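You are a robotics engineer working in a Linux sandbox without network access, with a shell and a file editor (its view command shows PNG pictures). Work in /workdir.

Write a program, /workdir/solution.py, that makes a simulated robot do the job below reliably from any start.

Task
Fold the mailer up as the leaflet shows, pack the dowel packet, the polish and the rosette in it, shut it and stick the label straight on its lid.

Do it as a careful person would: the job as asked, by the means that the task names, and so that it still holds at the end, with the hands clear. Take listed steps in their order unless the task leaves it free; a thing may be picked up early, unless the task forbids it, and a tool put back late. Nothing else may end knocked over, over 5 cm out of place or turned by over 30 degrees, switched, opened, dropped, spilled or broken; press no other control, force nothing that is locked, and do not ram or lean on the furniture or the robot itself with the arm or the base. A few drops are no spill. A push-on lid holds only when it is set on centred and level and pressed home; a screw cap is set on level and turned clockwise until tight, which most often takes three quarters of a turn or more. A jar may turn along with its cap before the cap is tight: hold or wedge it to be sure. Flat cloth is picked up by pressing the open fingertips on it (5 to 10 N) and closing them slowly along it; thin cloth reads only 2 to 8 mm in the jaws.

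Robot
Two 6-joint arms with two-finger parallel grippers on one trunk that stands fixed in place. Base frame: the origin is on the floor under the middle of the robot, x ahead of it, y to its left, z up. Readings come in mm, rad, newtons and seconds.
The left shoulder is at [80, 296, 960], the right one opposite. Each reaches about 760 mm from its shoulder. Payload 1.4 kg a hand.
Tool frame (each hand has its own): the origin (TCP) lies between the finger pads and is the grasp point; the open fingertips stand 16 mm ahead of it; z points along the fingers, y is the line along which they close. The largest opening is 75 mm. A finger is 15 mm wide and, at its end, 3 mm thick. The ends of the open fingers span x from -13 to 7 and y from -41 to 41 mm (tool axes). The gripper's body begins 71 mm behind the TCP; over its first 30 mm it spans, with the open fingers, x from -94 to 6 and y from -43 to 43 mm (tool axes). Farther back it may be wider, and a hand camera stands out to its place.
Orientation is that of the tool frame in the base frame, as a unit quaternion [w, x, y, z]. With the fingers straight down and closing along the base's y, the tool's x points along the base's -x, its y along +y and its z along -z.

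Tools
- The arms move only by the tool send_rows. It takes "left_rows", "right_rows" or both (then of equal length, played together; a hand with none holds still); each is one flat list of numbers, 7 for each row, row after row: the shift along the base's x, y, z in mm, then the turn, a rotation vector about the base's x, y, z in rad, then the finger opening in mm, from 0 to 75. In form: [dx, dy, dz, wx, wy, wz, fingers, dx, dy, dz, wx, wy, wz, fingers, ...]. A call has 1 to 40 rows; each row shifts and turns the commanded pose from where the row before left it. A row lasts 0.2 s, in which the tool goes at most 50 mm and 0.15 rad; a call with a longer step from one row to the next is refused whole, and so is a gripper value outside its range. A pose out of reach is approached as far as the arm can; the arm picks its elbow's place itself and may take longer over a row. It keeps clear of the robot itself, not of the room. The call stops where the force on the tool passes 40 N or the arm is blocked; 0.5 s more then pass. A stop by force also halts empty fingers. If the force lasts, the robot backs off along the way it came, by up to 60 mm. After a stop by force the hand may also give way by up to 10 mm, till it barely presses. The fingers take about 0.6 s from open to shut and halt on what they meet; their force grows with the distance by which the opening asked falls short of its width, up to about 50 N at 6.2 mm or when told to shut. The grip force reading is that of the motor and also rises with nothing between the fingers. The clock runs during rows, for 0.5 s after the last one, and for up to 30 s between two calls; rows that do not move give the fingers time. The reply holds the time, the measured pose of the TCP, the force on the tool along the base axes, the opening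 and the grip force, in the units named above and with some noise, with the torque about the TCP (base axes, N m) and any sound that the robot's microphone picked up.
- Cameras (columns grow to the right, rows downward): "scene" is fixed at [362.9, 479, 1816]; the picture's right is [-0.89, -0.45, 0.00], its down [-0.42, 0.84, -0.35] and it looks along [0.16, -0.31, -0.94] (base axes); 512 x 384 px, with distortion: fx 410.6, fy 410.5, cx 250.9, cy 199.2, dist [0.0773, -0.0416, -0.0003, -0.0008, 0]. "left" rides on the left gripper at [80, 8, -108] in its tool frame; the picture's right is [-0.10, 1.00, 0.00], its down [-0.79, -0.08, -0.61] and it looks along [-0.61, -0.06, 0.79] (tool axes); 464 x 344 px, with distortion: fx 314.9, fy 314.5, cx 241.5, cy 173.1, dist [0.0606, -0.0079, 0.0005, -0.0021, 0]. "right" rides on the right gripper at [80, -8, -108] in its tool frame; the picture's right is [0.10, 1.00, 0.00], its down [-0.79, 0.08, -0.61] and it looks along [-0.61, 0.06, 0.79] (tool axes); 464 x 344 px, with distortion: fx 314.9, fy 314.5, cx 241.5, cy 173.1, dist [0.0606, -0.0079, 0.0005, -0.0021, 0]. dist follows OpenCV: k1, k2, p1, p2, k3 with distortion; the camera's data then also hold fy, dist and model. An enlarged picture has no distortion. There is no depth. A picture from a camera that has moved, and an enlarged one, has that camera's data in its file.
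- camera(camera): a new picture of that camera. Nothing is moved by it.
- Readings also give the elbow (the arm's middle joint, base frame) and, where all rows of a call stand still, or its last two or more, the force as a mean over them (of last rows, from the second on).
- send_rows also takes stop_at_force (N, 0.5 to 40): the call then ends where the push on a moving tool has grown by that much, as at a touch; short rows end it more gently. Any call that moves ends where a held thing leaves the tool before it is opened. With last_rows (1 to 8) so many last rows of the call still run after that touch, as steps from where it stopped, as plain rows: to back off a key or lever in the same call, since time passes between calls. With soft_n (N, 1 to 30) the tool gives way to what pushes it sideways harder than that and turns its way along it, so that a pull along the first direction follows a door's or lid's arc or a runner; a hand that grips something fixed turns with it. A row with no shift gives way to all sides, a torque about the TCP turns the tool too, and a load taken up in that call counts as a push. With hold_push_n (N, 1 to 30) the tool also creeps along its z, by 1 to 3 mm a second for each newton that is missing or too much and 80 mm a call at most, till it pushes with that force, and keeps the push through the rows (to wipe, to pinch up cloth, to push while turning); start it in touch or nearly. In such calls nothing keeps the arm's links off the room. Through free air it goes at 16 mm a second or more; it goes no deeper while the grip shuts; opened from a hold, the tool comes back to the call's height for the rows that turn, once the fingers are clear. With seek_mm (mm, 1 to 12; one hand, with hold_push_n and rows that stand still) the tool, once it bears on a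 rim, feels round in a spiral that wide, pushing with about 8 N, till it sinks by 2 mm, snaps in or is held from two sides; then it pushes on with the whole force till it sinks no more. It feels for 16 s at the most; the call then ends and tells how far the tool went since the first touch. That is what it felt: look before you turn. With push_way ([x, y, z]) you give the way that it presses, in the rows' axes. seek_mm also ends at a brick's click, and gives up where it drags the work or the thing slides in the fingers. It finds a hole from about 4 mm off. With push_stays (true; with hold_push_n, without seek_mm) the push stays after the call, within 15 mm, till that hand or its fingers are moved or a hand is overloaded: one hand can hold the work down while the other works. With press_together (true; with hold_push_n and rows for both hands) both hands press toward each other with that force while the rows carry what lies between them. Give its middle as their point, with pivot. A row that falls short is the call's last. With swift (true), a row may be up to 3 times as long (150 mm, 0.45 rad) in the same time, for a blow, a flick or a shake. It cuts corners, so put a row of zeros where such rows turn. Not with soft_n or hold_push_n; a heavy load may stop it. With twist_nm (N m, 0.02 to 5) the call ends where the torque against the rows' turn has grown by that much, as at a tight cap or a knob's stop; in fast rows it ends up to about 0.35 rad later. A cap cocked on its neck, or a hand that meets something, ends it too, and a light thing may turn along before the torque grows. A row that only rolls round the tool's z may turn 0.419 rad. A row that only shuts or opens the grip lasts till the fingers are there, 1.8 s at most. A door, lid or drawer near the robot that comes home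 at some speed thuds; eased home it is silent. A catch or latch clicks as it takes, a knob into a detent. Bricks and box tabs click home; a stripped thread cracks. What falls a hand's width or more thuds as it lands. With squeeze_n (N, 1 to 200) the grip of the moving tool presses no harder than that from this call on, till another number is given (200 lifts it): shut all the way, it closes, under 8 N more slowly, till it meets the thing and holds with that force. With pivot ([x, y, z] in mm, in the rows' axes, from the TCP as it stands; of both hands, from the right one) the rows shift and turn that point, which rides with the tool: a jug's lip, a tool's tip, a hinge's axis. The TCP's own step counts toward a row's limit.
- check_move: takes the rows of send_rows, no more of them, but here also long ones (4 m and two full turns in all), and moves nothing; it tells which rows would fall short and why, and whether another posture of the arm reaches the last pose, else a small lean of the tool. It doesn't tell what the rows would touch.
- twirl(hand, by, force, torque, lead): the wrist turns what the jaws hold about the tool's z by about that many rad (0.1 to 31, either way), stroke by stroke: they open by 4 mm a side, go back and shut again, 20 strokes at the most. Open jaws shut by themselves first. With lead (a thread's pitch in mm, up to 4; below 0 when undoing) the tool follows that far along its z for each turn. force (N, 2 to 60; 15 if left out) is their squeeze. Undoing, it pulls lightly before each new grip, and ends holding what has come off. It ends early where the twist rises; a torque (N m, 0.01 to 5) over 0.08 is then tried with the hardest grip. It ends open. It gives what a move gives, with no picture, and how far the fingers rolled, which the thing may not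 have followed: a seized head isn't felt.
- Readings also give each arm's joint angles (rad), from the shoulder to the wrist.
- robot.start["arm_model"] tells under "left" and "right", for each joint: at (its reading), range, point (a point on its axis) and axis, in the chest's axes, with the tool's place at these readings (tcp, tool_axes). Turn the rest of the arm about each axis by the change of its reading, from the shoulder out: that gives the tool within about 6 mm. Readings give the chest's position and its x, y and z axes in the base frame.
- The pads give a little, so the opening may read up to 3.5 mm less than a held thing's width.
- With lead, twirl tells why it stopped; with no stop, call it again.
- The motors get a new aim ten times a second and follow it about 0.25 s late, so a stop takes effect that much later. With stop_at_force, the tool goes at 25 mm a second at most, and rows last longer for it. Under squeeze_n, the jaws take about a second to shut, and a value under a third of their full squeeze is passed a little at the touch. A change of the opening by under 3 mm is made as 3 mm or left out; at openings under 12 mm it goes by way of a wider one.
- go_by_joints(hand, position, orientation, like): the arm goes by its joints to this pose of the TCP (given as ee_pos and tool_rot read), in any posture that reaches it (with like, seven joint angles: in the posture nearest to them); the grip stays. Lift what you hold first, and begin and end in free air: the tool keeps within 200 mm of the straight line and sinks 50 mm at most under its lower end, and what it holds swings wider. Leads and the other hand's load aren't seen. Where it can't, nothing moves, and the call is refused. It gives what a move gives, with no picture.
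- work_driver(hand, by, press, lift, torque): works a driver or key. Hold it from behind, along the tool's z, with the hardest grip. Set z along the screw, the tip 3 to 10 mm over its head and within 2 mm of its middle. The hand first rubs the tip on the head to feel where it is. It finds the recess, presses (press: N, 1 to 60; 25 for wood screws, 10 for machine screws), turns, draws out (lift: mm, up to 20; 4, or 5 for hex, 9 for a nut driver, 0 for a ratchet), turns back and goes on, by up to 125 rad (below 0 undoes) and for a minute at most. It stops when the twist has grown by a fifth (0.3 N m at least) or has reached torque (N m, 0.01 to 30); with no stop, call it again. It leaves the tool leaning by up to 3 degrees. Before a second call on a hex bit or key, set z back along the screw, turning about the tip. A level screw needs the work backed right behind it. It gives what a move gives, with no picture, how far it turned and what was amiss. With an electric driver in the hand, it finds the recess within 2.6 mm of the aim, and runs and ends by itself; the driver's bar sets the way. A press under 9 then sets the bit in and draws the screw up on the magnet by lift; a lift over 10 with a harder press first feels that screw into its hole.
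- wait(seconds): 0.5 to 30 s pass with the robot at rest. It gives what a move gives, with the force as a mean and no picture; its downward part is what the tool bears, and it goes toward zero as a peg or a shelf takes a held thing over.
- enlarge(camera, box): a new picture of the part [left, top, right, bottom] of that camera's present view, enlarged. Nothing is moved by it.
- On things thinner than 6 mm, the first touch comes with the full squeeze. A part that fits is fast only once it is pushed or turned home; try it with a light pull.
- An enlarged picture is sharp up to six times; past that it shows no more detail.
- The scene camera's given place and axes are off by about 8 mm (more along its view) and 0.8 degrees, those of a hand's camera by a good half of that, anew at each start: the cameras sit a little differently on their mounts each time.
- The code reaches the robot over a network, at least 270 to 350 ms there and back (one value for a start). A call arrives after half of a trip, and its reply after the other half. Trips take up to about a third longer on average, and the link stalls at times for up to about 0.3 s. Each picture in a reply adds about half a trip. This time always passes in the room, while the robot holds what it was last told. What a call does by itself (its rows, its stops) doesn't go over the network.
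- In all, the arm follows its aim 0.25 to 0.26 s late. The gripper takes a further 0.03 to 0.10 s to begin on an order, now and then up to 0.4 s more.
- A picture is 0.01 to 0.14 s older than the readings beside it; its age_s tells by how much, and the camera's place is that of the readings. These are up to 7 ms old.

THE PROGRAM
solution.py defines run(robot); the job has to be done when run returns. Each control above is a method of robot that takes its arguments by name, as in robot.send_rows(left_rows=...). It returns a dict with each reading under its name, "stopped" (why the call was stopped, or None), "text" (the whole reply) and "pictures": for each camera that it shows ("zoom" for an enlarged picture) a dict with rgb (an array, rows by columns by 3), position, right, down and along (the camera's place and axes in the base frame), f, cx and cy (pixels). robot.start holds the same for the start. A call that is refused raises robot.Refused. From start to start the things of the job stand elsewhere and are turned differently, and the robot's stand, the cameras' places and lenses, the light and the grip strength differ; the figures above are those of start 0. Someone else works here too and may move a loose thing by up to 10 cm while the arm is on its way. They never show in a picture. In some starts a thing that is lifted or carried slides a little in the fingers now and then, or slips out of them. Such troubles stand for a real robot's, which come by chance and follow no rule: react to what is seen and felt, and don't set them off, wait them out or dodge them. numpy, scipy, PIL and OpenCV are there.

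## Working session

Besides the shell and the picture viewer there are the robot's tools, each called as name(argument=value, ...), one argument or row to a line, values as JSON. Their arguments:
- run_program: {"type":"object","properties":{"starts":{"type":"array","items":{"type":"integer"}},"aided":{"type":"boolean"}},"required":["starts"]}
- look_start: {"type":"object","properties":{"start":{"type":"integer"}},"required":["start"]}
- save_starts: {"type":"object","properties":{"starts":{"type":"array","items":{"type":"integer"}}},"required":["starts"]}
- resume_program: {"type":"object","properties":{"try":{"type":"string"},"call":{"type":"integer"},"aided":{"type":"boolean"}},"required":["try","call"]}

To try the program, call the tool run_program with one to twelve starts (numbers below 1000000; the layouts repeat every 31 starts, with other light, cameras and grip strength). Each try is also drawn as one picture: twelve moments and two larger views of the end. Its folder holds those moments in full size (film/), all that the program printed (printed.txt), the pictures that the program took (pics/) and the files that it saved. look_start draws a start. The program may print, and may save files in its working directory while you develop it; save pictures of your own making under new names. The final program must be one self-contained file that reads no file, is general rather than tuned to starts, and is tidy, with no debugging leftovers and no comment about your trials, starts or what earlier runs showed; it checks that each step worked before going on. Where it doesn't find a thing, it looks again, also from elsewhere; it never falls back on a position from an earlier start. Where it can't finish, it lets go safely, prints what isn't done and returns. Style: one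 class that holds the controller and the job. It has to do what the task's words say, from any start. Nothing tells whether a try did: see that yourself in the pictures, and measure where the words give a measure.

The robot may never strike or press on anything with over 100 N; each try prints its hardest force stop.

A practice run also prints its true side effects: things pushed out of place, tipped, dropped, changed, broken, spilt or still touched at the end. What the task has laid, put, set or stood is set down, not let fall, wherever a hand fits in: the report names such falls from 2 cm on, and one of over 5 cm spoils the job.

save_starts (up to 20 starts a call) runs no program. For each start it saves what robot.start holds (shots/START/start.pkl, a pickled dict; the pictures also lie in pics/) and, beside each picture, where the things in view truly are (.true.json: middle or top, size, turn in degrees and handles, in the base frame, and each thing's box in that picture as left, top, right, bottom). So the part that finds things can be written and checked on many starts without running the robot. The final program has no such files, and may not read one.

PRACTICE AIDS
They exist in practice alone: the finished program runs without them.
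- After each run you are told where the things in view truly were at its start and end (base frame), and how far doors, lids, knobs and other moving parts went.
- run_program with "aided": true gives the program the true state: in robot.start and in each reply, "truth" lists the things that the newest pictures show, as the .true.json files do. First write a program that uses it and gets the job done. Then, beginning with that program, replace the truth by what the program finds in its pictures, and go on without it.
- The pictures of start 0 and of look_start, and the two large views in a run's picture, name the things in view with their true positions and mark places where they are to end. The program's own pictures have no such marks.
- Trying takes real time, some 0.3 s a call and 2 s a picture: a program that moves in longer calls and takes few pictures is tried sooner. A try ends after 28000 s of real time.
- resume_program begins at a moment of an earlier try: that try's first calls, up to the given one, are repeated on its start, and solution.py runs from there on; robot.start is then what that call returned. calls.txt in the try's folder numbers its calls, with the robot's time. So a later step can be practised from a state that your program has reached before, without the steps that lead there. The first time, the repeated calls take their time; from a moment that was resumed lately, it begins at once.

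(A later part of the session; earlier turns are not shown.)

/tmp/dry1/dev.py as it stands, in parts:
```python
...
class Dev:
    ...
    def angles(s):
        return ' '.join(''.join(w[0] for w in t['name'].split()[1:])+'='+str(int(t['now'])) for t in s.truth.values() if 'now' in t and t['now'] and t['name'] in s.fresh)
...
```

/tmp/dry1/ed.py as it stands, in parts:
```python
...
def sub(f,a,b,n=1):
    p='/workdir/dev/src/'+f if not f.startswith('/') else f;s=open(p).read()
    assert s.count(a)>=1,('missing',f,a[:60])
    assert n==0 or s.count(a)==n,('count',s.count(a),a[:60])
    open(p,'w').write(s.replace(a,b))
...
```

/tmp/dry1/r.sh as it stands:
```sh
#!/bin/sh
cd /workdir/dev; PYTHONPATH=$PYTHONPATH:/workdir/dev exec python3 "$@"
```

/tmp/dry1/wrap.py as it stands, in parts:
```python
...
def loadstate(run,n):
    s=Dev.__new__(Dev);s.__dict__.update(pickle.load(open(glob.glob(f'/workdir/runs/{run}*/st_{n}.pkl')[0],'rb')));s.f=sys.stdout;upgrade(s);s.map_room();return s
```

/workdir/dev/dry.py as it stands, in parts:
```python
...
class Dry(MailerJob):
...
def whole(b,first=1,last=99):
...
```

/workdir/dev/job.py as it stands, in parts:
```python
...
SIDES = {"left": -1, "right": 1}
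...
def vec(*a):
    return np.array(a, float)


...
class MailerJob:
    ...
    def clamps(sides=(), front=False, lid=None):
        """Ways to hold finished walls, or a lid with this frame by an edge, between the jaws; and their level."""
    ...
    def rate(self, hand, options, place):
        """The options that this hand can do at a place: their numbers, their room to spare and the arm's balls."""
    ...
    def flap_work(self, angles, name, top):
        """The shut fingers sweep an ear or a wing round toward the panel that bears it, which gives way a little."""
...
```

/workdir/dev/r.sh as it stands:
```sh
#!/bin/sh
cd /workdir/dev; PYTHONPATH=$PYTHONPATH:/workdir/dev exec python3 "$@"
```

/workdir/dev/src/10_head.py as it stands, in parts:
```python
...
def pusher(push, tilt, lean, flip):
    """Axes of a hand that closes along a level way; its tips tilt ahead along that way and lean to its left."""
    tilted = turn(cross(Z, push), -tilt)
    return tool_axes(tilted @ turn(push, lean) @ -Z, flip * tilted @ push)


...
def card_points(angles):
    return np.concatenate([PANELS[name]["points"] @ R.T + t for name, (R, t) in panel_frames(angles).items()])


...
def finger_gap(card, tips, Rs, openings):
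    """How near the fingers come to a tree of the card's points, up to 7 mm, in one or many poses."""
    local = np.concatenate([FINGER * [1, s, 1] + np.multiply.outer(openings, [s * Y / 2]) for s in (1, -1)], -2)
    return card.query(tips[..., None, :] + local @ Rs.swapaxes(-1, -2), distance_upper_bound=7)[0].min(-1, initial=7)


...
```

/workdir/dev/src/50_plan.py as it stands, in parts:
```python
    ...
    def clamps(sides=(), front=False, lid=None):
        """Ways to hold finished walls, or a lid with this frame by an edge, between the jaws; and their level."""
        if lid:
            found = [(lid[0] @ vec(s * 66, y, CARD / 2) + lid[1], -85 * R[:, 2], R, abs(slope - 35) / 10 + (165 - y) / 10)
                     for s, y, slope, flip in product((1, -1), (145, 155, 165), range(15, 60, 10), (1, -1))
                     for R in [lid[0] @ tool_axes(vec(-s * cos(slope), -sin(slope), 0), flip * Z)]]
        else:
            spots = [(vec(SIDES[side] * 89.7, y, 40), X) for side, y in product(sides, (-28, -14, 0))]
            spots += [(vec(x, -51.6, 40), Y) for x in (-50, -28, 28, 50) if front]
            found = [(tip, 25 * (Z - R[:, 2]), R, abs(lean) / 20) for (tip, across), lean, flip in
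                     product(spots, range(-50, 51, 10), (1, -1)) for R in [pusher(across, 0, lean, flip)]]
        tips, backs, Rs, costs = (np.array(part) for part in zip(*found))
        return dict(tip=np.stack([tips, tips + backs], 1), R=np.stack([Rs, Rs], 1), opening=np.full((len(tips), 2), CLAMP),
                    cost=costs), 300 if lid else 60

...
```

```bash
cd /workdir/dev; cat src/80_job.py; cat wrap.py
```

```text
    # ---------------------------------------------------------------- the job

    def look_round(self):
        """Find the things that are still to be packed, and all else that is in the way."""
        self.park(*SIDES)
        pic = self.look()
        if self.label is None:
            self.note_label(self.find_label(pic))
        self.things.update({name: thing for name, thing in self.find_things(pic).items() if name not in self.packed})
        self.find_clutter(pic)

    def get_ready(self):
        """Find all things, and calibrate both arms and all cameras on the flat blank."""
        self.park(*SIDES)
        self.sightings, self.fix = [], {hand: ARM_USUAL.copy() for hand in SIDES}
        self.place = self.find_blank(self.look())
        if self.place is None:
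            raise Failure("the blank cannot be found")
        M, origin = box_frame(self.place)
        pic = self.zoom(origin + M @ BALANCE, 640)
        self.place = self.fit_edges([pic], (20, 14, 9, 6, 3, 2), (15, 5))["place"]
        self.note("sight", self.sight(pic), self.place)
        self.find_table(self.look())
        self.look_round()
        for hand in SIDES:
            self.survey(hand)
            self.park(hand)
            self.check_unmoved()
        self.label = None
        self.find_table(self.look())
        self.look_round()
        self.check()

    def next_folds(self, angles, best):
        """The folds that may come next: their names, their works, their actions, and what should or may come of them."""
        def end_height(name):
            face, reach, _ = ROWS[name]
            return placed(angles, face, (PANELS[name]["hinge"] + reach * PANELS[name]["out"]) * [1, 1, 0])[2]

        def swing(name, top):
            return fold(f"raise the {name}", partial(self.swing_work, angles, name, top), self.swing, {name: sprung(top)})

        def side_fold(side):
            outer, bend = f"{side} outer wall", bend_of(angles, side)
            if bend >= 55:
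                return fold(f"roll the {outer}", partial(self.roll_work, angles, side), self.roll,
                            side_wall(side, 89, 179), side_wall(side, 48, 115))
            if end_height(outer) < 7 and angles[outer] < 45:
                return fold(f"lift the {outer}", partial(self.scoop_work, angles, outer), self.scoop, {outer: 12})
            return fold(f"crease the {outer}", partial(self.crease_work, angles, side), self.crease,
                        side_wall(side, 18, 73), side_wall(side, 48, 20))

        if end_height("front wall") < 5.5:
            return [fold("lift the front wall", partial(self.notch_work, angles), self.lift_by_notch, {"front wall": 15})]
        if best["front wall"] < 33:
            return [swing("front wall", 88)]
        if end_height("back wall") < 8:
            return [fold("lift the lid", partial(self.scoop_work, angles, "back wall"), self.scoop, {"back wall": 0, "lid": 7})]
        if best["back wall"] < 82:
            return [swing("back wall", 158)]
        if best["front wall"] < 81:
            return [swing("front wall", 166)]
        sides = [side for side in SIDES if not locked(angles, side)]
        ears = [fold(f"turn in the {ear}", partial(self.flap_work, angles, ear, 158), self.swing, {ear: 92, PANELS[ear]["parent"]: 68})
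                for ear in (f"{side} {end} ear" for side in sides for end in ("back", "front")) if angles[ear] < 72]
        walls = [fold(name, partial(self.upright_work, angles, wall), self.swing, {wall: 82})
                 for wall, least in (("back wall", 73), ("front wall", 76)) for name in [f"set the {wall} upright"]
                 if angles[wall] < least - 2 * self.tries[name] and len(sides) == 2]
        straight = [side for side in sides if bend_of(angles, side) < 55]
        failed = sum(self.tries[f"crease the {side} outer wall"] for side in straight)
        if straight and angles["back wall"] > self.upright(angles) + max(2.5 - 3 * failed, 0) + 2 * self.tries["lean the lid back"]:
            walls.append(fold("lean the lid back", partial(self.lean_work, angles), self.swing,
                              {"back wall": self.upright(angles) - 2}))
        return ears or walls or [side_fold(side) for side in straight or sides]

    def next_flaps(self, angles, best):
        """The folds that may come next on the lid."""
        if angles["lid"] + angles["back wall"] > 176:
            return []
        if angles["tuck"] < 68:
            return [fold("fold the tuck", partial(self.tuck_work, angles, 160), self.sweep, {"tuck": 94})]
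        wings = [fold(f"fold the {wing}", partial(self.flap_work, angles, wing, 163), self.sweep, {wing: 92})
                 for wing in (f"{side} wing" for side in SIDES) if angles[wing] < 80]
        return wings or [fold("shut the lid", partial(self.shut_work, angles), self.shut,
                              {"lid": 90, "tuck": 90, "back wall": 90}, {"lid": 40})]

    def relocate(self, works):
        """Slide the mailer to where the first of these pieces of work can be done, and as many more as can be."""
        self.tries["slide"] += 1
        self.look_round()
        places, costs, first_leg = self.routes()
        best = self.best_place(works, places, costs)
        if best is None:
            raise Failure("there is no place at which the hands reach the mailer")
        target = places[best]
        for _ in range(6):
            offsets = np.c_[places[:, :2] - target[:2], 3 * wrap(places[:, 2] - target[2])]
            leg = first_leg(np.linalg.norm(offsets, axis=1).argmin())
            self.note("target", target, leg and (leg[0], len(leg[2]), leg[2][-1]))
            if leg is None:
                return
            self.slide(*leg)
            self.check()
            if np.linalg.norm(np.r_[self.place[:2] - target[:2], 3 * wrap(self.place[2] - target[2])]) < 30:
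                return
            places, costs, first_leg = self.routes()

    def outlook(self, next_folds, count=6):
        """The works of the folds ahead, if each comes out as it should."""
        angles, best, works = self.angles, self.best, []
        while len(works) < count and (folds := next_folds(angles, best)):
            works.append(folds[0][1]())
            angles = {**angles, **folds[0][3][0]}
            best = {name: max(best[name], angle) for name, angle in angles.items()}
        return works

    def fold_once(self, next_folds):
        """Make one of the next folds, or slide the mailer to where that can be done; tells whether any was left."""
        self.best = {name: max(self.best[name], angle) for name, angle in self.angles.items()}
        folds = next_folds(self.angles, self.best)
        for name, lay_out, action, outcomes in folds:
            work = lay_out()
            work["cost"] += min(self.tries[name], 2) * self.rng.uniform(-2, 2, len(work["cost"]))
            plan = self.choose(work, self.place)
            self.note("fold", name, plan and plan["score"])
            if plan and plan["score"] > -12 - 10 * self.tries["slide"]:
                self.begin(name)
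                self.carry_out(plan, action)
                self.mark("done")
                self.check(*outcomes)
                self.mark(name)
                return True
        if folds:
            self.relocate(self.outlook(next_folds))
            self.mark("relocated")
        return bool(folds)

    def begin(self, name):
        """Count a try at something, and give up what never comes out right."""
        self.tries[name] += 1
        self.tries["slide"] = 0
        if self.tries[name] > 9:
            raise Failure(f"it does not work to {name}")

    def search(self, hand, find, near):
        """What a function finds in a hand's pictures: first where it is thought to be, then all over the table."""
        spots = [vec(self.edge + x, y, TABLE) for x, y in ((120, -330), (320, -330), (320, -110), (120, -110), (220, 110))]
        for spot in spots if near is None else [near, near, *spots]:
            q, _, Rs = self.views(hand, spot, 15, (220, 320))
            if len(q):
                self.travel(hand, q[np.argmin(4 * Rs[:, 2, 2] + np.abs(q - self.aim[hand]).max(1))], 75)
                if found := find(self.look(hand)):
                    return found
        return None

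    def locate(self, name):
        """Find a thing on the table from above, and then more exactly with the right hand's camera; tells whether it is there."""
        self.look_round()
        self.note("from above", name, name in self.things and (self.things[name]["middle"].round(1), self.things[name]["yaw"], self.things[name]["match"]))
        found = self.search("right", lambda pic: self.find_things(pic).get(name), self.things.get(name, {}).get("middle"))
        self.note("from near", name, found and (found["middle"].round(1), found["yaw"], found["match"]), self.truth.get(name))
        if found:
            self.things[name] = found
            self.map_room()
        return bool(found)

    def pack(self, name):
        """One try at packing a thing; tells whether it is still to be packed."""
        if name in self.packed:
            return False
        if not self.locate(name):
            raise Failure(f"the {name} cannot be found")
        work = self.pack_work(self.angles, name)
        plan = self.choose(work, self.place)
        self.note("pack", name, plan and (plan["score"], plan["settings"]))
        if plan is None:
            self.relocate([work] + [self.pack_work(self.angles, other) for other in self.things if other != name])
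            self.mark("relocated")
            return True
        self.begin(f"pack the {name}")
        grip = plan["settings"][5]
        if self.fetch(name, grip):
            thing = self.things.pop(name)
            self.map_room()
            try:
                self.set_down(name, plan)
            finally:
                if name not in self.packed and self.holding(name):
                    self.put_back(thing, grip)
            self.check()
            self.mark("packed")
        return name not in self.packed

    def take_label(self):
        """One try at taking the label off its feeder, once the lid is within reach; tells whether it is still there."""
        self.look_round()
        if self.label:
            self.note_label(self.find_label(self.zoom(self.label[0], 330)))
        else:
            self.note_label(self.search("right", self.find_label, None))
        if not self.label:
            raise Failure("the label cannot be found")
        work = self.label_work(self.angles, *self.label_grips())
        plan = self.choose(work, self.place)
        if plan is None:
            self.relocate([work, self.dab_work(self.angles, LABEL_SPOT)])
            return True
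        hand, grip = plan["hand"], plan["settings"][2]
        self.note("label", hand, plan["settings"], plan["score"], self.label, self.truth.get("label"))
        self.begin("take the label")
        self.note_label(self.search(hand, self.find_label, self.label[0]))
        self.note("near", self.label)
        if self.peel(hand, grip):
            self.carried = {hand: grip}
        return not self.carried

    def lay_label(self):
        """One try at laying the label on the lid; tells whether it is still held."""
        if not self.carried:
            return False
        (hand, grip), = self.carried.items()
        work = self.label_work(self.angles, hand, [(0, grip)])
        plan = self.choose(work, self.place)
        if plan is None:
            self.relocate([work])
        else:
            self.lay(hand, *plan["settings"][1:])
        return bool(self.carried)

    def label_on_lid(self):
        """The label's middle in the box's frame, and how far it is from straight."""
        self.check()
        M, origin = box_frame(self.place)
        found = self.find_label(self.zoom(origin + M @ LABEL_SPOT, 330), LABEL_SPOT[2])
        found = found or self.search("right", partial(self.find_label, height=LABEL_SPOT[2]), origin + M @ LABEL_SPOT)
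        self.note("on lid", found and ((found[0] - origin) @ M, wrap(found[1] - self.place[2], 90)), self.truth.get("label"))
        if not found or (np.abs((found[0] - origin) @ M)[:2] > (70, 25)).any():
            raise Failure("the label is not on the lid")
        return (found[0] - origin) @ M, wrap(found[1] - self.place[2], 90)

    def press_label(self):
        """One try at pressing the label on; tells whether that is still to be done."""
        work = self.dab_work(self.angles, self.label_on_lid()[0])
        plan = self.choose(work, self.place)
        if plan is None:
            self.relocate([work])
            return True
        self.carry_out(plan, self.dab)
        if abs(skew := self.label_on_lid()[1]) > 5:
            print(f"Not done: the label sits {abs(skew):.0f} degrees askew.")
        return False

    def persist(self, step):
        """Repeat a step while something is left of it; after a failure, take stock and try again."""
        failure, failures = None, 0
        while failures < 6:
            try:
                if failure and step != self.get_ready:
                    self.check()
                if self.tries["slide"] > 6:
                    raise Failure("the mailer cannot be slid to where the hands reach it")
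                if not step():
                    return
                failure = None
            except Failure as error:
                failure, failures = error, failures + 1
                self.note("FAILURE", error, self.where(error))
        raise failure

    def steps(self):
        return {"find the blank": self.get_ready, "fold up the tray": partial(self.fold_once, self.next_folds),
                **{f"pack the {name}": partial(self.pack, name) for name in THINGS},
                "shut the mailer": partial(self.fold_once, self.next_flaps), "take the label": self.take_label,
                "lay it on the lid": self.lay_label, "press it on": self.press_label}

    def run(self):
        steps = self.steps()
        try:
            for name in list(steps):
                self.persist(steps[name])
                del steps[name]
                self.mark("STEP " + name)
        except Failure as failure:
            print(f"Not done: {', '.join(steps)}, because {failure}.")
        for hand in self.away[::-1]:
            try:
                self.park(hand)
            except Failure as failure:
                print(f"Not done: clear the {hand} hand away, because {failure}.")


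def run(robot):
    MailerJob(robot).run()
import pickle,json,sys,os,time,traceback,glob,subprocess
from job import *
del run
def fmt(x):
    if isinstance(x,(np.ndarray,float,np.floating)): return np.round(x,1).tolist()
    return x
LOC={'mailer':(0,0),'mailer back wall':(0,78.2),'mailer front wall':(0,-77.8),'mailer lid':(0,154.4)}
for s_,n_ in((1,'right'),(-1,'left')):
    for k_,v_ in{'back ear':(112,76.7),'front ear':(112.2,-76.6),'inner wall':(178.8,0),'outer wall':(120,0),'wall top':(149.8,0),'lid wing':(101,155.4)}.items():LOC[f'mailer {n_} {k_}']=(s_*v_[0],v_[1])
def truepose(T):
    T=[t for t in T if t['name'] in LOC and t['centre'][2]<743]
    a=np.array([complex(*LOC[t['name']]) for t in T]);b=np.array([complex(*t['centre'][:2]) for t in T])
    z=((b-b.mean())*np.conj(a-a.mean())).sum();z/=abs(z);o=b.mean()-z*a.mean();return vec(o.real,o.imag,np.degrees(np.angle(z)))
STD={'time','chest position','chest axes'}|{h+'_'+k for h in SIDES for k in('ee_pos','tool_rot','wrist_force','moment','gripper_width','grip_force','joint angles','elbow')}
def short(n): return ''.join(w[0] for w in n.split())
def pname(t): return t['name'][7:].replace('lid wing','wing').replace('lid tuck','tuck').replace('tuck flap','tuck')
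def upgrade(s):
    for k,v in dict(away=['right','left'],corrected={h:0*Z for h in SIDES},best=dict(s.angles),tries=Counter(),clicks=0,packed={},carried={}).items(): s.__dict__.setdefault(k,v)
class Dev(MailerJob):
    def __init__(s,robot,resume=None):
        f=open('log.txt','w')
        if resume:
            s.__dict__.update(pickle.load(open(glob.glob(f'/workdir/runs/{resume[0]}*/st_{resume[1]}.pkl')[0],'rb')));s.robot=robot
            if s.feeder is None: s.feeder=np.zeros((0,3))
            s.map_room();upgrade(s)
            if 'friction' not in s.__dict__: s.friction={h:FRICTION.copy() for h in SIDES};s.doubt={h:np.diag(DOUBT**2) for h in SIDES}
        else:
            s.n=0;s.truth={};s.fresh=[];super().__init__(robot);s.upd(robot.start)
        s.f=f;s.keep=True
    def upd(s,r):
        if r.get('truth'): s.fresh=[t['name'] for t in r['truth']]
        for t in r.get('truth') or []: s.truth[t['name']]=t
    def say(s,*a): print(f'[{s.n}]',*map(fmt,a),file=s.f,flush=True)
    note=say
    def mark(s,name=''):
        pickle.dump({k:v for k,v in s.__dict__.items() if k not in('robot','f','room')},open(f'st_{s.n}.pkl','wb'));s.say('MARK',name,'t',s.now['time'])
    def call(s,name,**k):
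        if s.now['time']>getattr(s,'cap',1e9): raise TimeoutError('cap')
        before={h:s.joints(h) for h in SIDES};r=super().call(name,**k);s.n+=1;s.upd(r)
        if name=='send_rows' and getattr(s,'verbose',0):
            for h in SIDES:
                if h+'_rows' in k:
                    D=lambda a:' '.join(f'{v:5.2f}' for v in np.degrees(a));q=s.joints(h);M,o=box_frame(s.place)
                    s.say(h[0],len(k[h+'_rows'])//7,'dq',D(q-before[h]),'| lag',D(s.command[h]-q),'| e',D(s.aim[h]-s.links(h)),'| w',D(s.friction[h]),(s.pose(h)[0]-s.goal(h)[0])@M)
        if r.get('stopped'): s.say('STOPPED',r['stopped'])
        for l in r['text'].split('\n'):
            if name=='send_rows' and l.split(':')[0] not in STD and 'joints allow' not in l and 'mean force' not in l and 'stops so far' not in l and 'stopped in' not in l: s.say('TEXT',l[:300])
        return r
    def force(s,h): return np.array(s.now[h+"_wrist_force"],float)
    def look(s,hand=None,box=None):
        pic=super().look(hand,box)
        if s.keep:
            name=f"p{s.n:04d}{(hand or 's')[0]}"
            cv2.imwrite(name+'.png',pic['rgb'][:,:,::-1])
            d={k:v for k,v in pic.items() if k not in('rgb','warmth','light','hidden')}
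            d.update(hidden=cv2.imencode('.png',pic['hidden'])[1],truth={n:s.truth[n] for n in s.fresh},place=s.place,angles=dict(s.angles),poses={h:(*s.pose(h),s.width(h),s.links(h)) for h in SIDES})
            pickle.dump(d,open(name+'.pic','wb'))
        return pic
    def tang(s):
        return ' '.join(short(pname(t))+'='+str(int(t['now'])) for t in s.truth.values() if t.get('now') and t['name'] in s.fresh)
    def take_truth(s):
        for t in s.truth.values():
            if 'now' in t and pname(t) in s.angles and t['name'] in s.fresh: s.angles[pname(t)]=float(t['now'])
    def st(s,h,tag=''):
        p,R=s.pose(h);g,G=s.goal(h);M,o=box_frame(s.place)
        s.say(tag,h[0],'tipM',(p-o)@M,'err',(p-g)@M,'rerr',np.degrees(np.linalg.norm(log(R@G.T))),'F',s.force(h)@M,'g',s.width(h))
    def tq(s,h,tag=''):
        q=s.joints(h);p,R,pts,ax=s.forward(h,q);J=np.vstack([cross(ax,p-pts).T/1000,ax.T]);t=-J.T@np.r_[s.force(h),s.now[h+'_moment']];lag=s.command[h]-q
        s.say(tag,h[0],'lag',np.degrees(lag),'tq',np.round(t,2).tolist(),'K',(t/lag).round().tolist(),'F',s.force(h))
    def W(s,p,R=None,g=None,F=None):
        M,o=box_frame(s.place)
        return (None if p is None else o+M@vec(*p),None if R is None else M@R,g,None if F is None else M@vec(*F))
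    def snap(s,name='',p=(0,0,20),w=420):
        pic=s.zoom(s.W(p)[0],w);t=s.truth.get('mailer inside');s.say(name,s.tang(),'| in',t and (t.get('top'),t['yaw']));return pic
    def closeup(s,h):
        if getattr(s,'peeking',1): s.look(h,(170,110,310,215))
    def where(s,e): return [f.name for f in traceback.extract_tb(e.__traceback__)][1:]
    def go_on(s,first,last=99,cap=1e9,most=9):
        s.cap=s.now['time']+cap;s.most=most
        try:
            for name,step in list(s.steps().items())[first:last]:
                s.persist(step);s.mark('STEP '+name)
            s.park(*SIDES)
        except Exception: s.say(traceback.format_exc())
    def begin(s,name):
        super().begin(name)
        if s.tries[name]>getattr(s,'most',9): raise TimeoutError('tries '+name)
        s.watching=name in getattr(s,'watched',())
    def watch(s):
        if getattr(s,'watching',0): s.peek('')
    def peek(s,tag='peek'):
        if getattr(s,'peeking',1): s.snap(tag,w=520,p=(0,30,30))
    def check(s,*outcomes):
        t=time.process_time();s.inspect(*outcomes);s.say('seen',s.place,' '.join(f'{short(n)}={a:.0f}' for n,a in s.angles.items() if abs(a)>.5),'| true',s.tang(),s.tplace(),round(time.process_time()-t,1))
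    def tplace(s):
        t=s.truth.get('mailer inside');m=s.truth.get('mailer');return t and (t.get('top') or t.get('centre'),t['yaw']),m and (m['centre'],m['yaw'])
def loadpic(f):
    d=pickle.load(open(f[:-4]+'.pic','rb'));d['rgb']=cv2.imread(f[:-4]+'.png')[:,:,::-1].copy();d['hidden']=cv2.imdecode(d['hidden'],0)
    rgb=cv2.GaussianBlur(d['rgb'].astype(np.float32),(0,0),.7);d['warmth']=1.25*rgb[...,0]-rgb[...,2];d['light']=100*np.log(rgb.mean(2)+20)
    return d
def loadstate(run,n):
    s=Dev.__new__(Dev);s.__dict__.update(pickle.load(open(glob.glob(f'/workdir/runs/{run}*/st_{n}.pkl')[0],'rb')));s.f=sys.stdout;upgrade(s);s.map_room();return s
```

```bash
cd /workdir/dev; cat > /tmp/w1.py <<'E'
from off import *
b=loadstate('078',1085)
print({k:round(v) for k,v in b.angles.items()},b.place)
a={**b.angles,'back wall':89.5,'lid':2,'tuck':89}
for wing in('left wing','right wing'):
    w=b.flap_work(a,wing,163)
    print(wing,len(w['ways']),np.percentile(w['gap'],[0,50,100]),np.percentile(w['cost'],[0,10,50]),len(w['holds']['tip']))
    for h in SIDES:
        print(h,len(b.rate(h,w,b.place)[0]),len(b.rate(h,w['holds'],b.place)[0]) if len(w['holds']['tip']) else None)
holds,level=b.clamps(SIDES,True)
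t=cKDTree(card_points(a))
g=finger_gap(t,holds['tip'][:,0],holds['R'][:,0],CLAMP)
print(g.reshape(-1,22).round(1))
E
./r.sh /tmp/w1.py
```

```text
{'front wall': 89, 'back wall': 98, 'lid': 2, 'tuck': 90, 'left front ear': 89, 'right front ear': 89, 'left back ear': 89, 'right back ear': 89, 'left wing': 0, 'right wing': 0, 'left outer wall': 89, 'right outer wall': 89, 'left wall top': 86, 'right wall top': 86, 'left inner wall': 92, 'right inner wall': 92} [415.04820514 -38.44456595 -78.97146446]
left wing 160 [0.14661439 7.         7.        ] [0.  1.5 3.2] 2
left 92 1
right 0 0
right wing 160 [0.51609708 7.         7.        ] [0.  1.5 3.2] 2
left 0 1
right 78 0
[[7.  6.2 7.  7.  7.  7.  7.  7.  7.  7.  5.7 7.  1.4 7.  2.7 7.  1.7 7.
  3.  2.7 2.3 2. ]
 [7.  2.2 7.  3.6 7.  2.6 7.  2.4 7.  7.  7.  7.  7.  7.  3.8 7.  3.3 7.
  3.5 7.  3.4 7. ]
 [4.7 1.9 7.  1.  7.  0.9 7.  1.3 7.  1.2 7.  2.8 7.  7.  7.  7.  2.5 7.
  2.2 7.  0.7 7. ]
 [7.  6.3 7.  7.  7.  7.  7.  7.  7.  7.  5.7 7.  1.4 7.  3.2 7.  2.2 7.
  3.3 2.7 2.7 2. ]
 [7.  1.7 7.  3.4 7.  2.1 7.  3.1 7.  7.  7.  7.  7.  7.  3.8 7.  2.9 7.
  3.1 7.  3.  7. ]
 [5.  2.1 7.  1.3 7.  1.8 7.  1.3 7.  2.1 7.  3.1 7.  7.  7.  7.  2.5 7.
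  2.4 7.  1.1 7. ]
 [5.4 1.6 7.  1.3 7.  0.9 7.  2.4 7.  7.  7.  7.  7.  7.  7.  7.  7.  7.
  7.  7.  7.  7. ]
 [7.  1.  7.  0.8 7.  3.8 7.  7.  7.  7.  7.  7.  7.  7.  7.  7.  7.  7.
  7.  7.  7.  7. ]
 [7.  7.  7.  7.  7.  7.  7.  7.  7.  7.  7.  7.  7.  7.  7.  7.  3.8 7.
  2.2 7.  1.2 7. ]
 [7.  7.  7.  7.  7.  7.  7.  7.  7.  7.  7.  7.  7.  7.  2.4 7.  0.6 7.
  1.9 7.  2.3 5.4]]
```

```bash
cd /workdir/dev; cat > /tmp/w1.py <<'E'
from off import *
b=loadstate('078',1085)
a={**b.angles,'back wall':89.5,'lid':2,'tuck':89}
w=b.flap_work(a,'left wing',163)
cards=[c.data for c in w['cards']]
holds,level=b.clamps(SIDES,True)
swept= cKDTree(np.unique(np.concatenate(cards).round(), axis=0))
moving = [card[np.abs(card - cards[0]).max(1) > 1] for card in cards]
local = HAND[:, :3] + np.multiply.outer(holds["opening"][:, 0] / 2, HAND[:, 3])[..., None] * Y
balls = holds["tip"][:, :, None] + (local @ holds["R"][:, 0].transpose(0, 2, 1))[:, None]
gap = swept.query(balls, distance_upper_bound=80)[0] - CARD / 2 + TOUCH[:len(HAND)] - HAND[:, 4]
avoided = cKDTree(np.concatenate(moving + [cards[0][cards[0][:, 2] > level]]))
fingers = avoided.query(balls[:, :, :22], distance_upper_bound=40)[0] - HAND[:22, 4]
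np.set_printoptions(linewidth=200)
print(gap.min((1,2)).reshape(-1,22).round(0));print(fingers.min((1,2)).reshape(-1,22).round(0))
print(holds['R'][:2,0].round(2))
print([len(m) for m in moving],[{k:round(v) for k,v in s['folds'].items()} for s in w['ways'][0]])
E
./r.sh /tmp/w1.py
```

```text
[[-23. -17. -17. -17. -16. -29. -12. -27. -19. -19. -11. -17.  -2. -17.  10. -15.  22.  -1.  18.  12.  15.  18.]
 [-22. -13. -17. -16. -16. -18. -12. -26. -15. -20. -14. -17.  -3. -17.   7. -15.  14.  -7.  11.   4.  13.  15.]
 [-20.  -5. -16. -14. -16. -16. -15. -21. -13. -17. -16. -17. -11. -17.   5. -16.  13. -14.  13.  -5.  11.   6.]
 [-23. -17. -17. -18. -12. -33. -12. -27. -19. -19. -11. -18.  -2. -17.  10. -15.  22.  -1.  18.  12.  15.  18.]
 [-22. -14. -16. -16. -16. -19. -10. -26. -15. -20. -14. -17.  -3. -17.   7. -16.  14.  -7.  11.   4.  14.  15.]
 [-20.  -5. -17. -15. -16. -16. -15. -21. -13. -17. -17. -17. -11. -17.   5. -17.  13. -14.  13.  -5.  12.   6.]
 [  2.   8. -10.   6. -14.  -1. -14.  -1. -16. -13. -15. -16. -13. -15.  -9. -14. -13. -15. -10. -17. -14. -19.]
 [-13.   3. -17.  -1. -15.  -1. -14.  -8. -15. -13. -16. -17. -13. -15.  -9. -14.  -9. -15.  -9. -16. -14. -14.]
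 [-13. -14. -17.  -9. -15.  -9. -14.  -9. -15. -14. -17. -15. -13. -16.  -8. -14.   4. -15.  13. -16.   3. -13.]
 [-19. -15. -15. -10. -15. -13. -14.  -9. -15. -14. -16. -15. -13. -16.   3. -14.  12. -14.   6. -10.   8.   2.]]
[[-14. -13. -14. -12. -11. -13. -12. -14.  -2. -13.   8. -14.  20. -12.  inf  -9.  inf -14.  inf  -2.  inf  11.]
 [-14. -14. -12. -13. -12. -12. -12. -14. -10. -14.  -2. -12.   8. -14.  19. -12.  30. -12.  inf  -9.  inf   1.]
 [-15. -10. -13. -14. -12. -13. -12. -14. -12. -14. -10. -14.  -4. -13.   6. -12.  19. -14.  23. -13.  28.  -7.]
 [-12. -11. -14. -11. -11. -13. -12. -12.  -2. -13.   8. -12.  20. -14.  inf -10.  inf -14.  inf  -2.  inf  11.]
 [-13. -14. -13. -12. -13. -12. -11. -13. -10. -13.  -2. -12.   8. -13.  19. -11.  30. -13.  inf  -9.  inf   1.]
 [-14. -11. -13. -12. -14. -12.  -9. -13. -11. -11. -10. -12.  -4. -13.   6. -11.  19. -14.  inf -13.  inf  -7.]
 [  1.  26.   0.  21.  -4.  18.  -6.  10.  -6.   3.   2.   2.  -2.   2.  -7.  -2.  -6.  -4.  -7.  -3.   2.  -8.]
 [ -0.  19.  -2.  16.  -4.   5.  -6.  -1.  -6.   0.   2.   2.  -2.   1.  -3.  -3.  -4.  -4.  -8.  -2.   2.  -7.]
 [ -7.   2.  -2.  -8.  -4.  -4.  -3.  -3.   1.  -2.   2.   2.   0.  -6.  -1.  -6.   5.  -4.  16.  -2.  inf  -0.]
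 [ -8.   2.  -3.  -7.  -4.  -6.  -2.  -7.   2.  -2.   2.   2.   3.  -6.  10.  -6.  20.  -4.  inf   0.  inf   1.]]
[[[ 0.    1.    0.  ]
  [ 0.64  0.   -0.77]
  [-0.77  0.   -0.64]]

 [[ 0.   -1.    0.  ]
  [-0.64  0.   -0.77]
  [ 0.77  0.   -0.64]]]
[0, 0, 0, 847, 844, 840, 780, 87, 814, 845, 847, 849] [{}, {}, {'left wing': 0, 'lid': 2}, {'left wing': 18, 'lid': 15}, {'left wing': 36, 'lid': 12}, {'left wing': 54, 'lid': 9}, {'left wing': 72, 'lid': 5}, {'left wing': 91, 'lid': 2}, {'left wing': 109, 'lid': -3}, {'left wing': 127, 'lid': -8}, {'left wing': 145, 'lid': -14}, {'left wing': 163, 'lid': -15}]
```

```bash
cd /workdir/dev; cat > /tmp/e.py <<'E'
from ed import *
sub('50_plan.py','''            spots = [(vec(SIDES[side] * 89.7, y, 40), X) for side, y in product(sides, (-28, -14, 0))]
            spots += [(vec(x, -51.6, 40), Y) for x in (-50, -28, 28, 50) if front]
            found = [(tip, 25 * (Z - R[:, 2]), R, abs(lean) / 20) for (tip, across), lean, flip in
                     product(spots, range(-50, 51, 10), (1, -1)) for R in [pusher(across, 0, lean, flip)]]''',
'''            spots = [(vec(SIDES[side] * 89.7, y, 42), X) for side, y in product(sides, range(-30, 13, 6))]
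            spots += [(vec(s * x, -51.6, 42), Y) for x in range(22, 65, 7) for s in (1, -1) if front]
            found = [(tip, 25 * (Z - R[:, 2]), R, abs(lean) / 20) for (tip, across), lean, flip in
                     product(spots, range(-60, 61, 5), (1, -1)) for R in [pusher(across, 0, lean, flip)]]''')
E
cat ed.py; ./r.sh /tmp/e.py; sh build.sh; cat > /tmp/w1.py <<'E'
from off import *
b=loadstate('078',1085)
a={**b.angles,'back wall':89.5,'lid':2,'tuck':89}
for wing in('left wing','right wing'):
    w=b.flap_work(a,wing,163)
    H=w['holds']
    print(wing,len(H['tip']))
    for t,R in zip(H['tip'][:,0],H['R'][:,0]): print('  ',t.round(),R[:,2].round(2),R[:,0].round(2))
    a[wing]=92
E
./r.sh /tmp/w1.py
```

```text
import re
def sub(f,a,b,n=1):
    p='/workdir/dev/src/'+f if not f.startswith('/') else f;s=open(p).read()
    assert s.count(a)>=1,('missing',f,a[:60])
    assert n==0 or s.count(a)==n,('count',s.count(a),a[:60])
    open(p,'w').write(s.replace(a,b))
def fn(f,name,new):
    """replace a whole method/function (with decorators) by new text"""
    p='/workdir/dev/src/'+f;s=open(p).read()
    m=re.search(r'^( *)(@staticmethod\n *)?def '+name+r'\(',s,re.M);assert m,name
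    ind=m.group(1);rest=s[m.end():]
    e=re.search(r'\n+(?='+(ind+r'(def |@|# -)' if ind else r'\S')+')',rest)
    end=m.end()+(e.start() if e else len(rest.rstrip('\n')))
    if not new.strip(): s=s[:m.start()].rstrip('\n')+s[end:]
    else: s=s[:m.start()]+new.strip('\n')+s[end:]
    open(p,'w').write(s)
def add(f,new):
    p='/workdir/dev/src/'+f;s=open(p).read() if __import__('os').path.exists(p) else ''
    open(p,'w').write(s.rstrip('\n')+('\n\n' if s else '\n')+new.strip('\n')+'\n')
left wing 22
   [-90. -18.  42.] [ 0.    0.26 -0.97] [-0.    0.97  0.26]
   [-90. -12.  42.] [ 0.    0.34 -0.94] [-0.    0.94  0.34]
   [-90. -12.  42.] [ 0.    0.82 -0.57] [-0.   -0.57 -0.82]
   [-90.  -6.  42.] [ 0.    0.34 -0.94] [-0.    0.94  0.34]
   [-90.  -6.  42.] [ 0.    0.42 -0.91] [-0.    0.91  0.42]
   [-90.  -6.  42.] [ 0.    0.87 -0.5 ] [-0.   -0.5  -0.87]
   [-90.   0.  42.] [ 0.    0.34 -0.94] [-0.    0.94  0.34]
   [-90.   0.  42.] [ 0.    0.42 -0.91] [-0.    0.91  0.42]
   [-90.   6.  42.] [ 0.    0.42 -0.91] [-0.    0.91  0.42]
   [-90.   6.  42.] [ 0.    0.5  -0.87] [-0.    0.87  0.5 ]
   [-90.  12.  42.] [ 0.    0.5  -0.87] [-0.    0.87  0.5 ]
   [ 90. -18.  42.] [ 0.    0.26 -0.97] [-0.    0.97  0.26]
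   [ 90. -12.  42.] [ 0.    0.34 -0.94] [-0.    0.94  0.34]
   [ 90. -12.  42.] [ 0.    0.82 -0.57] [-0.   -0.57 -0.82]
   [90. -6. 42.] [ 0.    0.34 -0.94] [-0.    0.94  0.34]
   [90. -6. 42.] [ 0.    0.42 -0.91] [-0.    0.91  0.42]
   [90. -6. 42.] [ 0.    0.87 -0.5 ] [-0.   -0.5  -0.87]
   [90.  0. 42.] [ 0.    0.34 -0.94] [-0.    0.94  0.34]
   [90.  0. 42.] [ 0.    0.42 -0.91] [-0.    0.91  0.42]
   [90.  6. 42.] [ 0.    0.42 -0.91] [-0.    0.91  0.42]
   [90.  6. 42.] [ 0.    0.5  -0.87] [-0.    0.87  0.5 ]
   [90. 12. 42.] [ 0.    0.5  -0.87] [-0.    0.87  0.5 ]
right wing 17
   [-90. -18.  42.] [ 0.    0.26 -0.97] [-0.    0.97  0.26]
   [-90. -12.  42.] [ 0.    0.34 -0.94] [-0.    0.94  0.34]
   [-90. -12.  42.] [ 0.    0.82 -0.57] [-0.   -0.57 -0.82]
   [-90.  -6.  42.] [ 0.    0.34 -0.94] [-0.    0.94  0.34]
   [-90.  -6.  42.] [ 0.    0.42 -0.91] [-0.    0.91  0.42]
   [-90.  -6.  42.] [ 0.    0.87 -0.5 ] [-0.   -0.5  -0.87]
   [ 90. -18.  42.] [ 0.    0.26 -0.97] [-0.    0.97  0.26]
   [ 90. -12.  42.] [ 0.    0.34 -0.94] [-0.    0.94  0.34]
   [ 90. -12.  42.] [ 0.    0.82 -0.57] [-0.   -0.57 -0.82]
   [90. -6. 42.] [ 0.    0.34 -0.94] [-0.    0.94  0.34]
   [90. -6. 42.] [ 0.    0.42 -0.91] [-0.    0.91  0.42]
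   [90. -6. 42.] [ 0.    0.87 -0.5 ] [-0.   -0.5  -0.87]
   [90.  0. 42.] [ 0.    0.34 -0.94] [-0.    0.94  0.34]
   [90.  0. 42.] [ 0.    0.42 -0.91] [-0.    0.91  0.42]
   [90.  6. 42.] [ 0.    0.42 -0.91] [-0.    0.91  0.42]
   [90.  6. 42.] [ 0.    0.5  -0.87] [-0.    0.87  0.5 ]
   [90. 12. 42.] [ 0.    0.5  -0.87] [-0.    0.87  0.5 ]
```

```bash
cd /workdir/dev; cat > /tmp/w2.py <<'E'
from dry import *
b=Dry(loadstate('076',927),quiet=False)
print({k:round(v) for k,v in b.angles.items()},b.place)
whole(b,5)
E
time ./r.sh /tmp/w2.py 2>&1 | tail -40; cat /workdir/solution.py
```

```text
{'front wall': 88, 'back wall': 90, 'lid': 11, 'tuck': 0, 'left front ear': 89, 'right front ear': 89, 'left back ear': 89, 'right back ear': 89, 'left wing': 0, 'right wing': 0, 'left outer wall': 89, 'right outer wall': 89, 'left wall top': 86, 'right wall top': 86, 'left inner wall': 92, 'right inner wall': 92} [ 452.18058754  133.62948016 -110.13597663]
    fold fold the tuck None
    best 69.2 4 120
    target [392.2, 73.6, -80.1] ('left', 5, array([392.18058754,  73.62948016, -80.13597663]))
 @1[392, 74, -80]    fold fold the tuck 12.0
    plan right (0.0, 0, 35, 0, -1) 12.0 [-66.0, 44.0, 94.1] [0.9, 0.1, -0.4] [0.0, -1.0, -0.2] 26.0 0.0
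  ftt:r 12    fold fold the left wing None
    fold fold the right wing None
    best 0 3 120
 FAIL there is no place at which the hands reach the mailer Traceback (most recent call last):
  File "/workdir/dev/dry.py", line 48, in whole
    more=step()
  File "/workdir/dev/job.py", line 2350, in fold_once
    self.relocate(self.outlook(next_folds))
    ~~~~~~~~~~~~~^^^^^^^^^^^^^^^^^^^^^^^^^^
  File "/workdir/dev/job.py", line 2310, in relocate
    raise Failure("there is no place at which the hands reach the mailer")
job.Failure: there is no place at which the hands reach the mailer
  | 100s cpu 27
import sys; sys.path.insert(0,'/workdir/dev')
from wrap import *
def run(robot):
    b=Dev(robot,('076',927));b.tries.clear();b.now=robot.start
    for h in SIDES: b.say(h,np.degrees(b.joints(h)-b.aim[h]))
    b.watched=('shut the lid','fold the tuck','fold the left wing')
    b.check()
    b.go_on(5,cap=1200,most=2)
real	0m27.951s
user	0m27.728s
sys	0m0.381s
```

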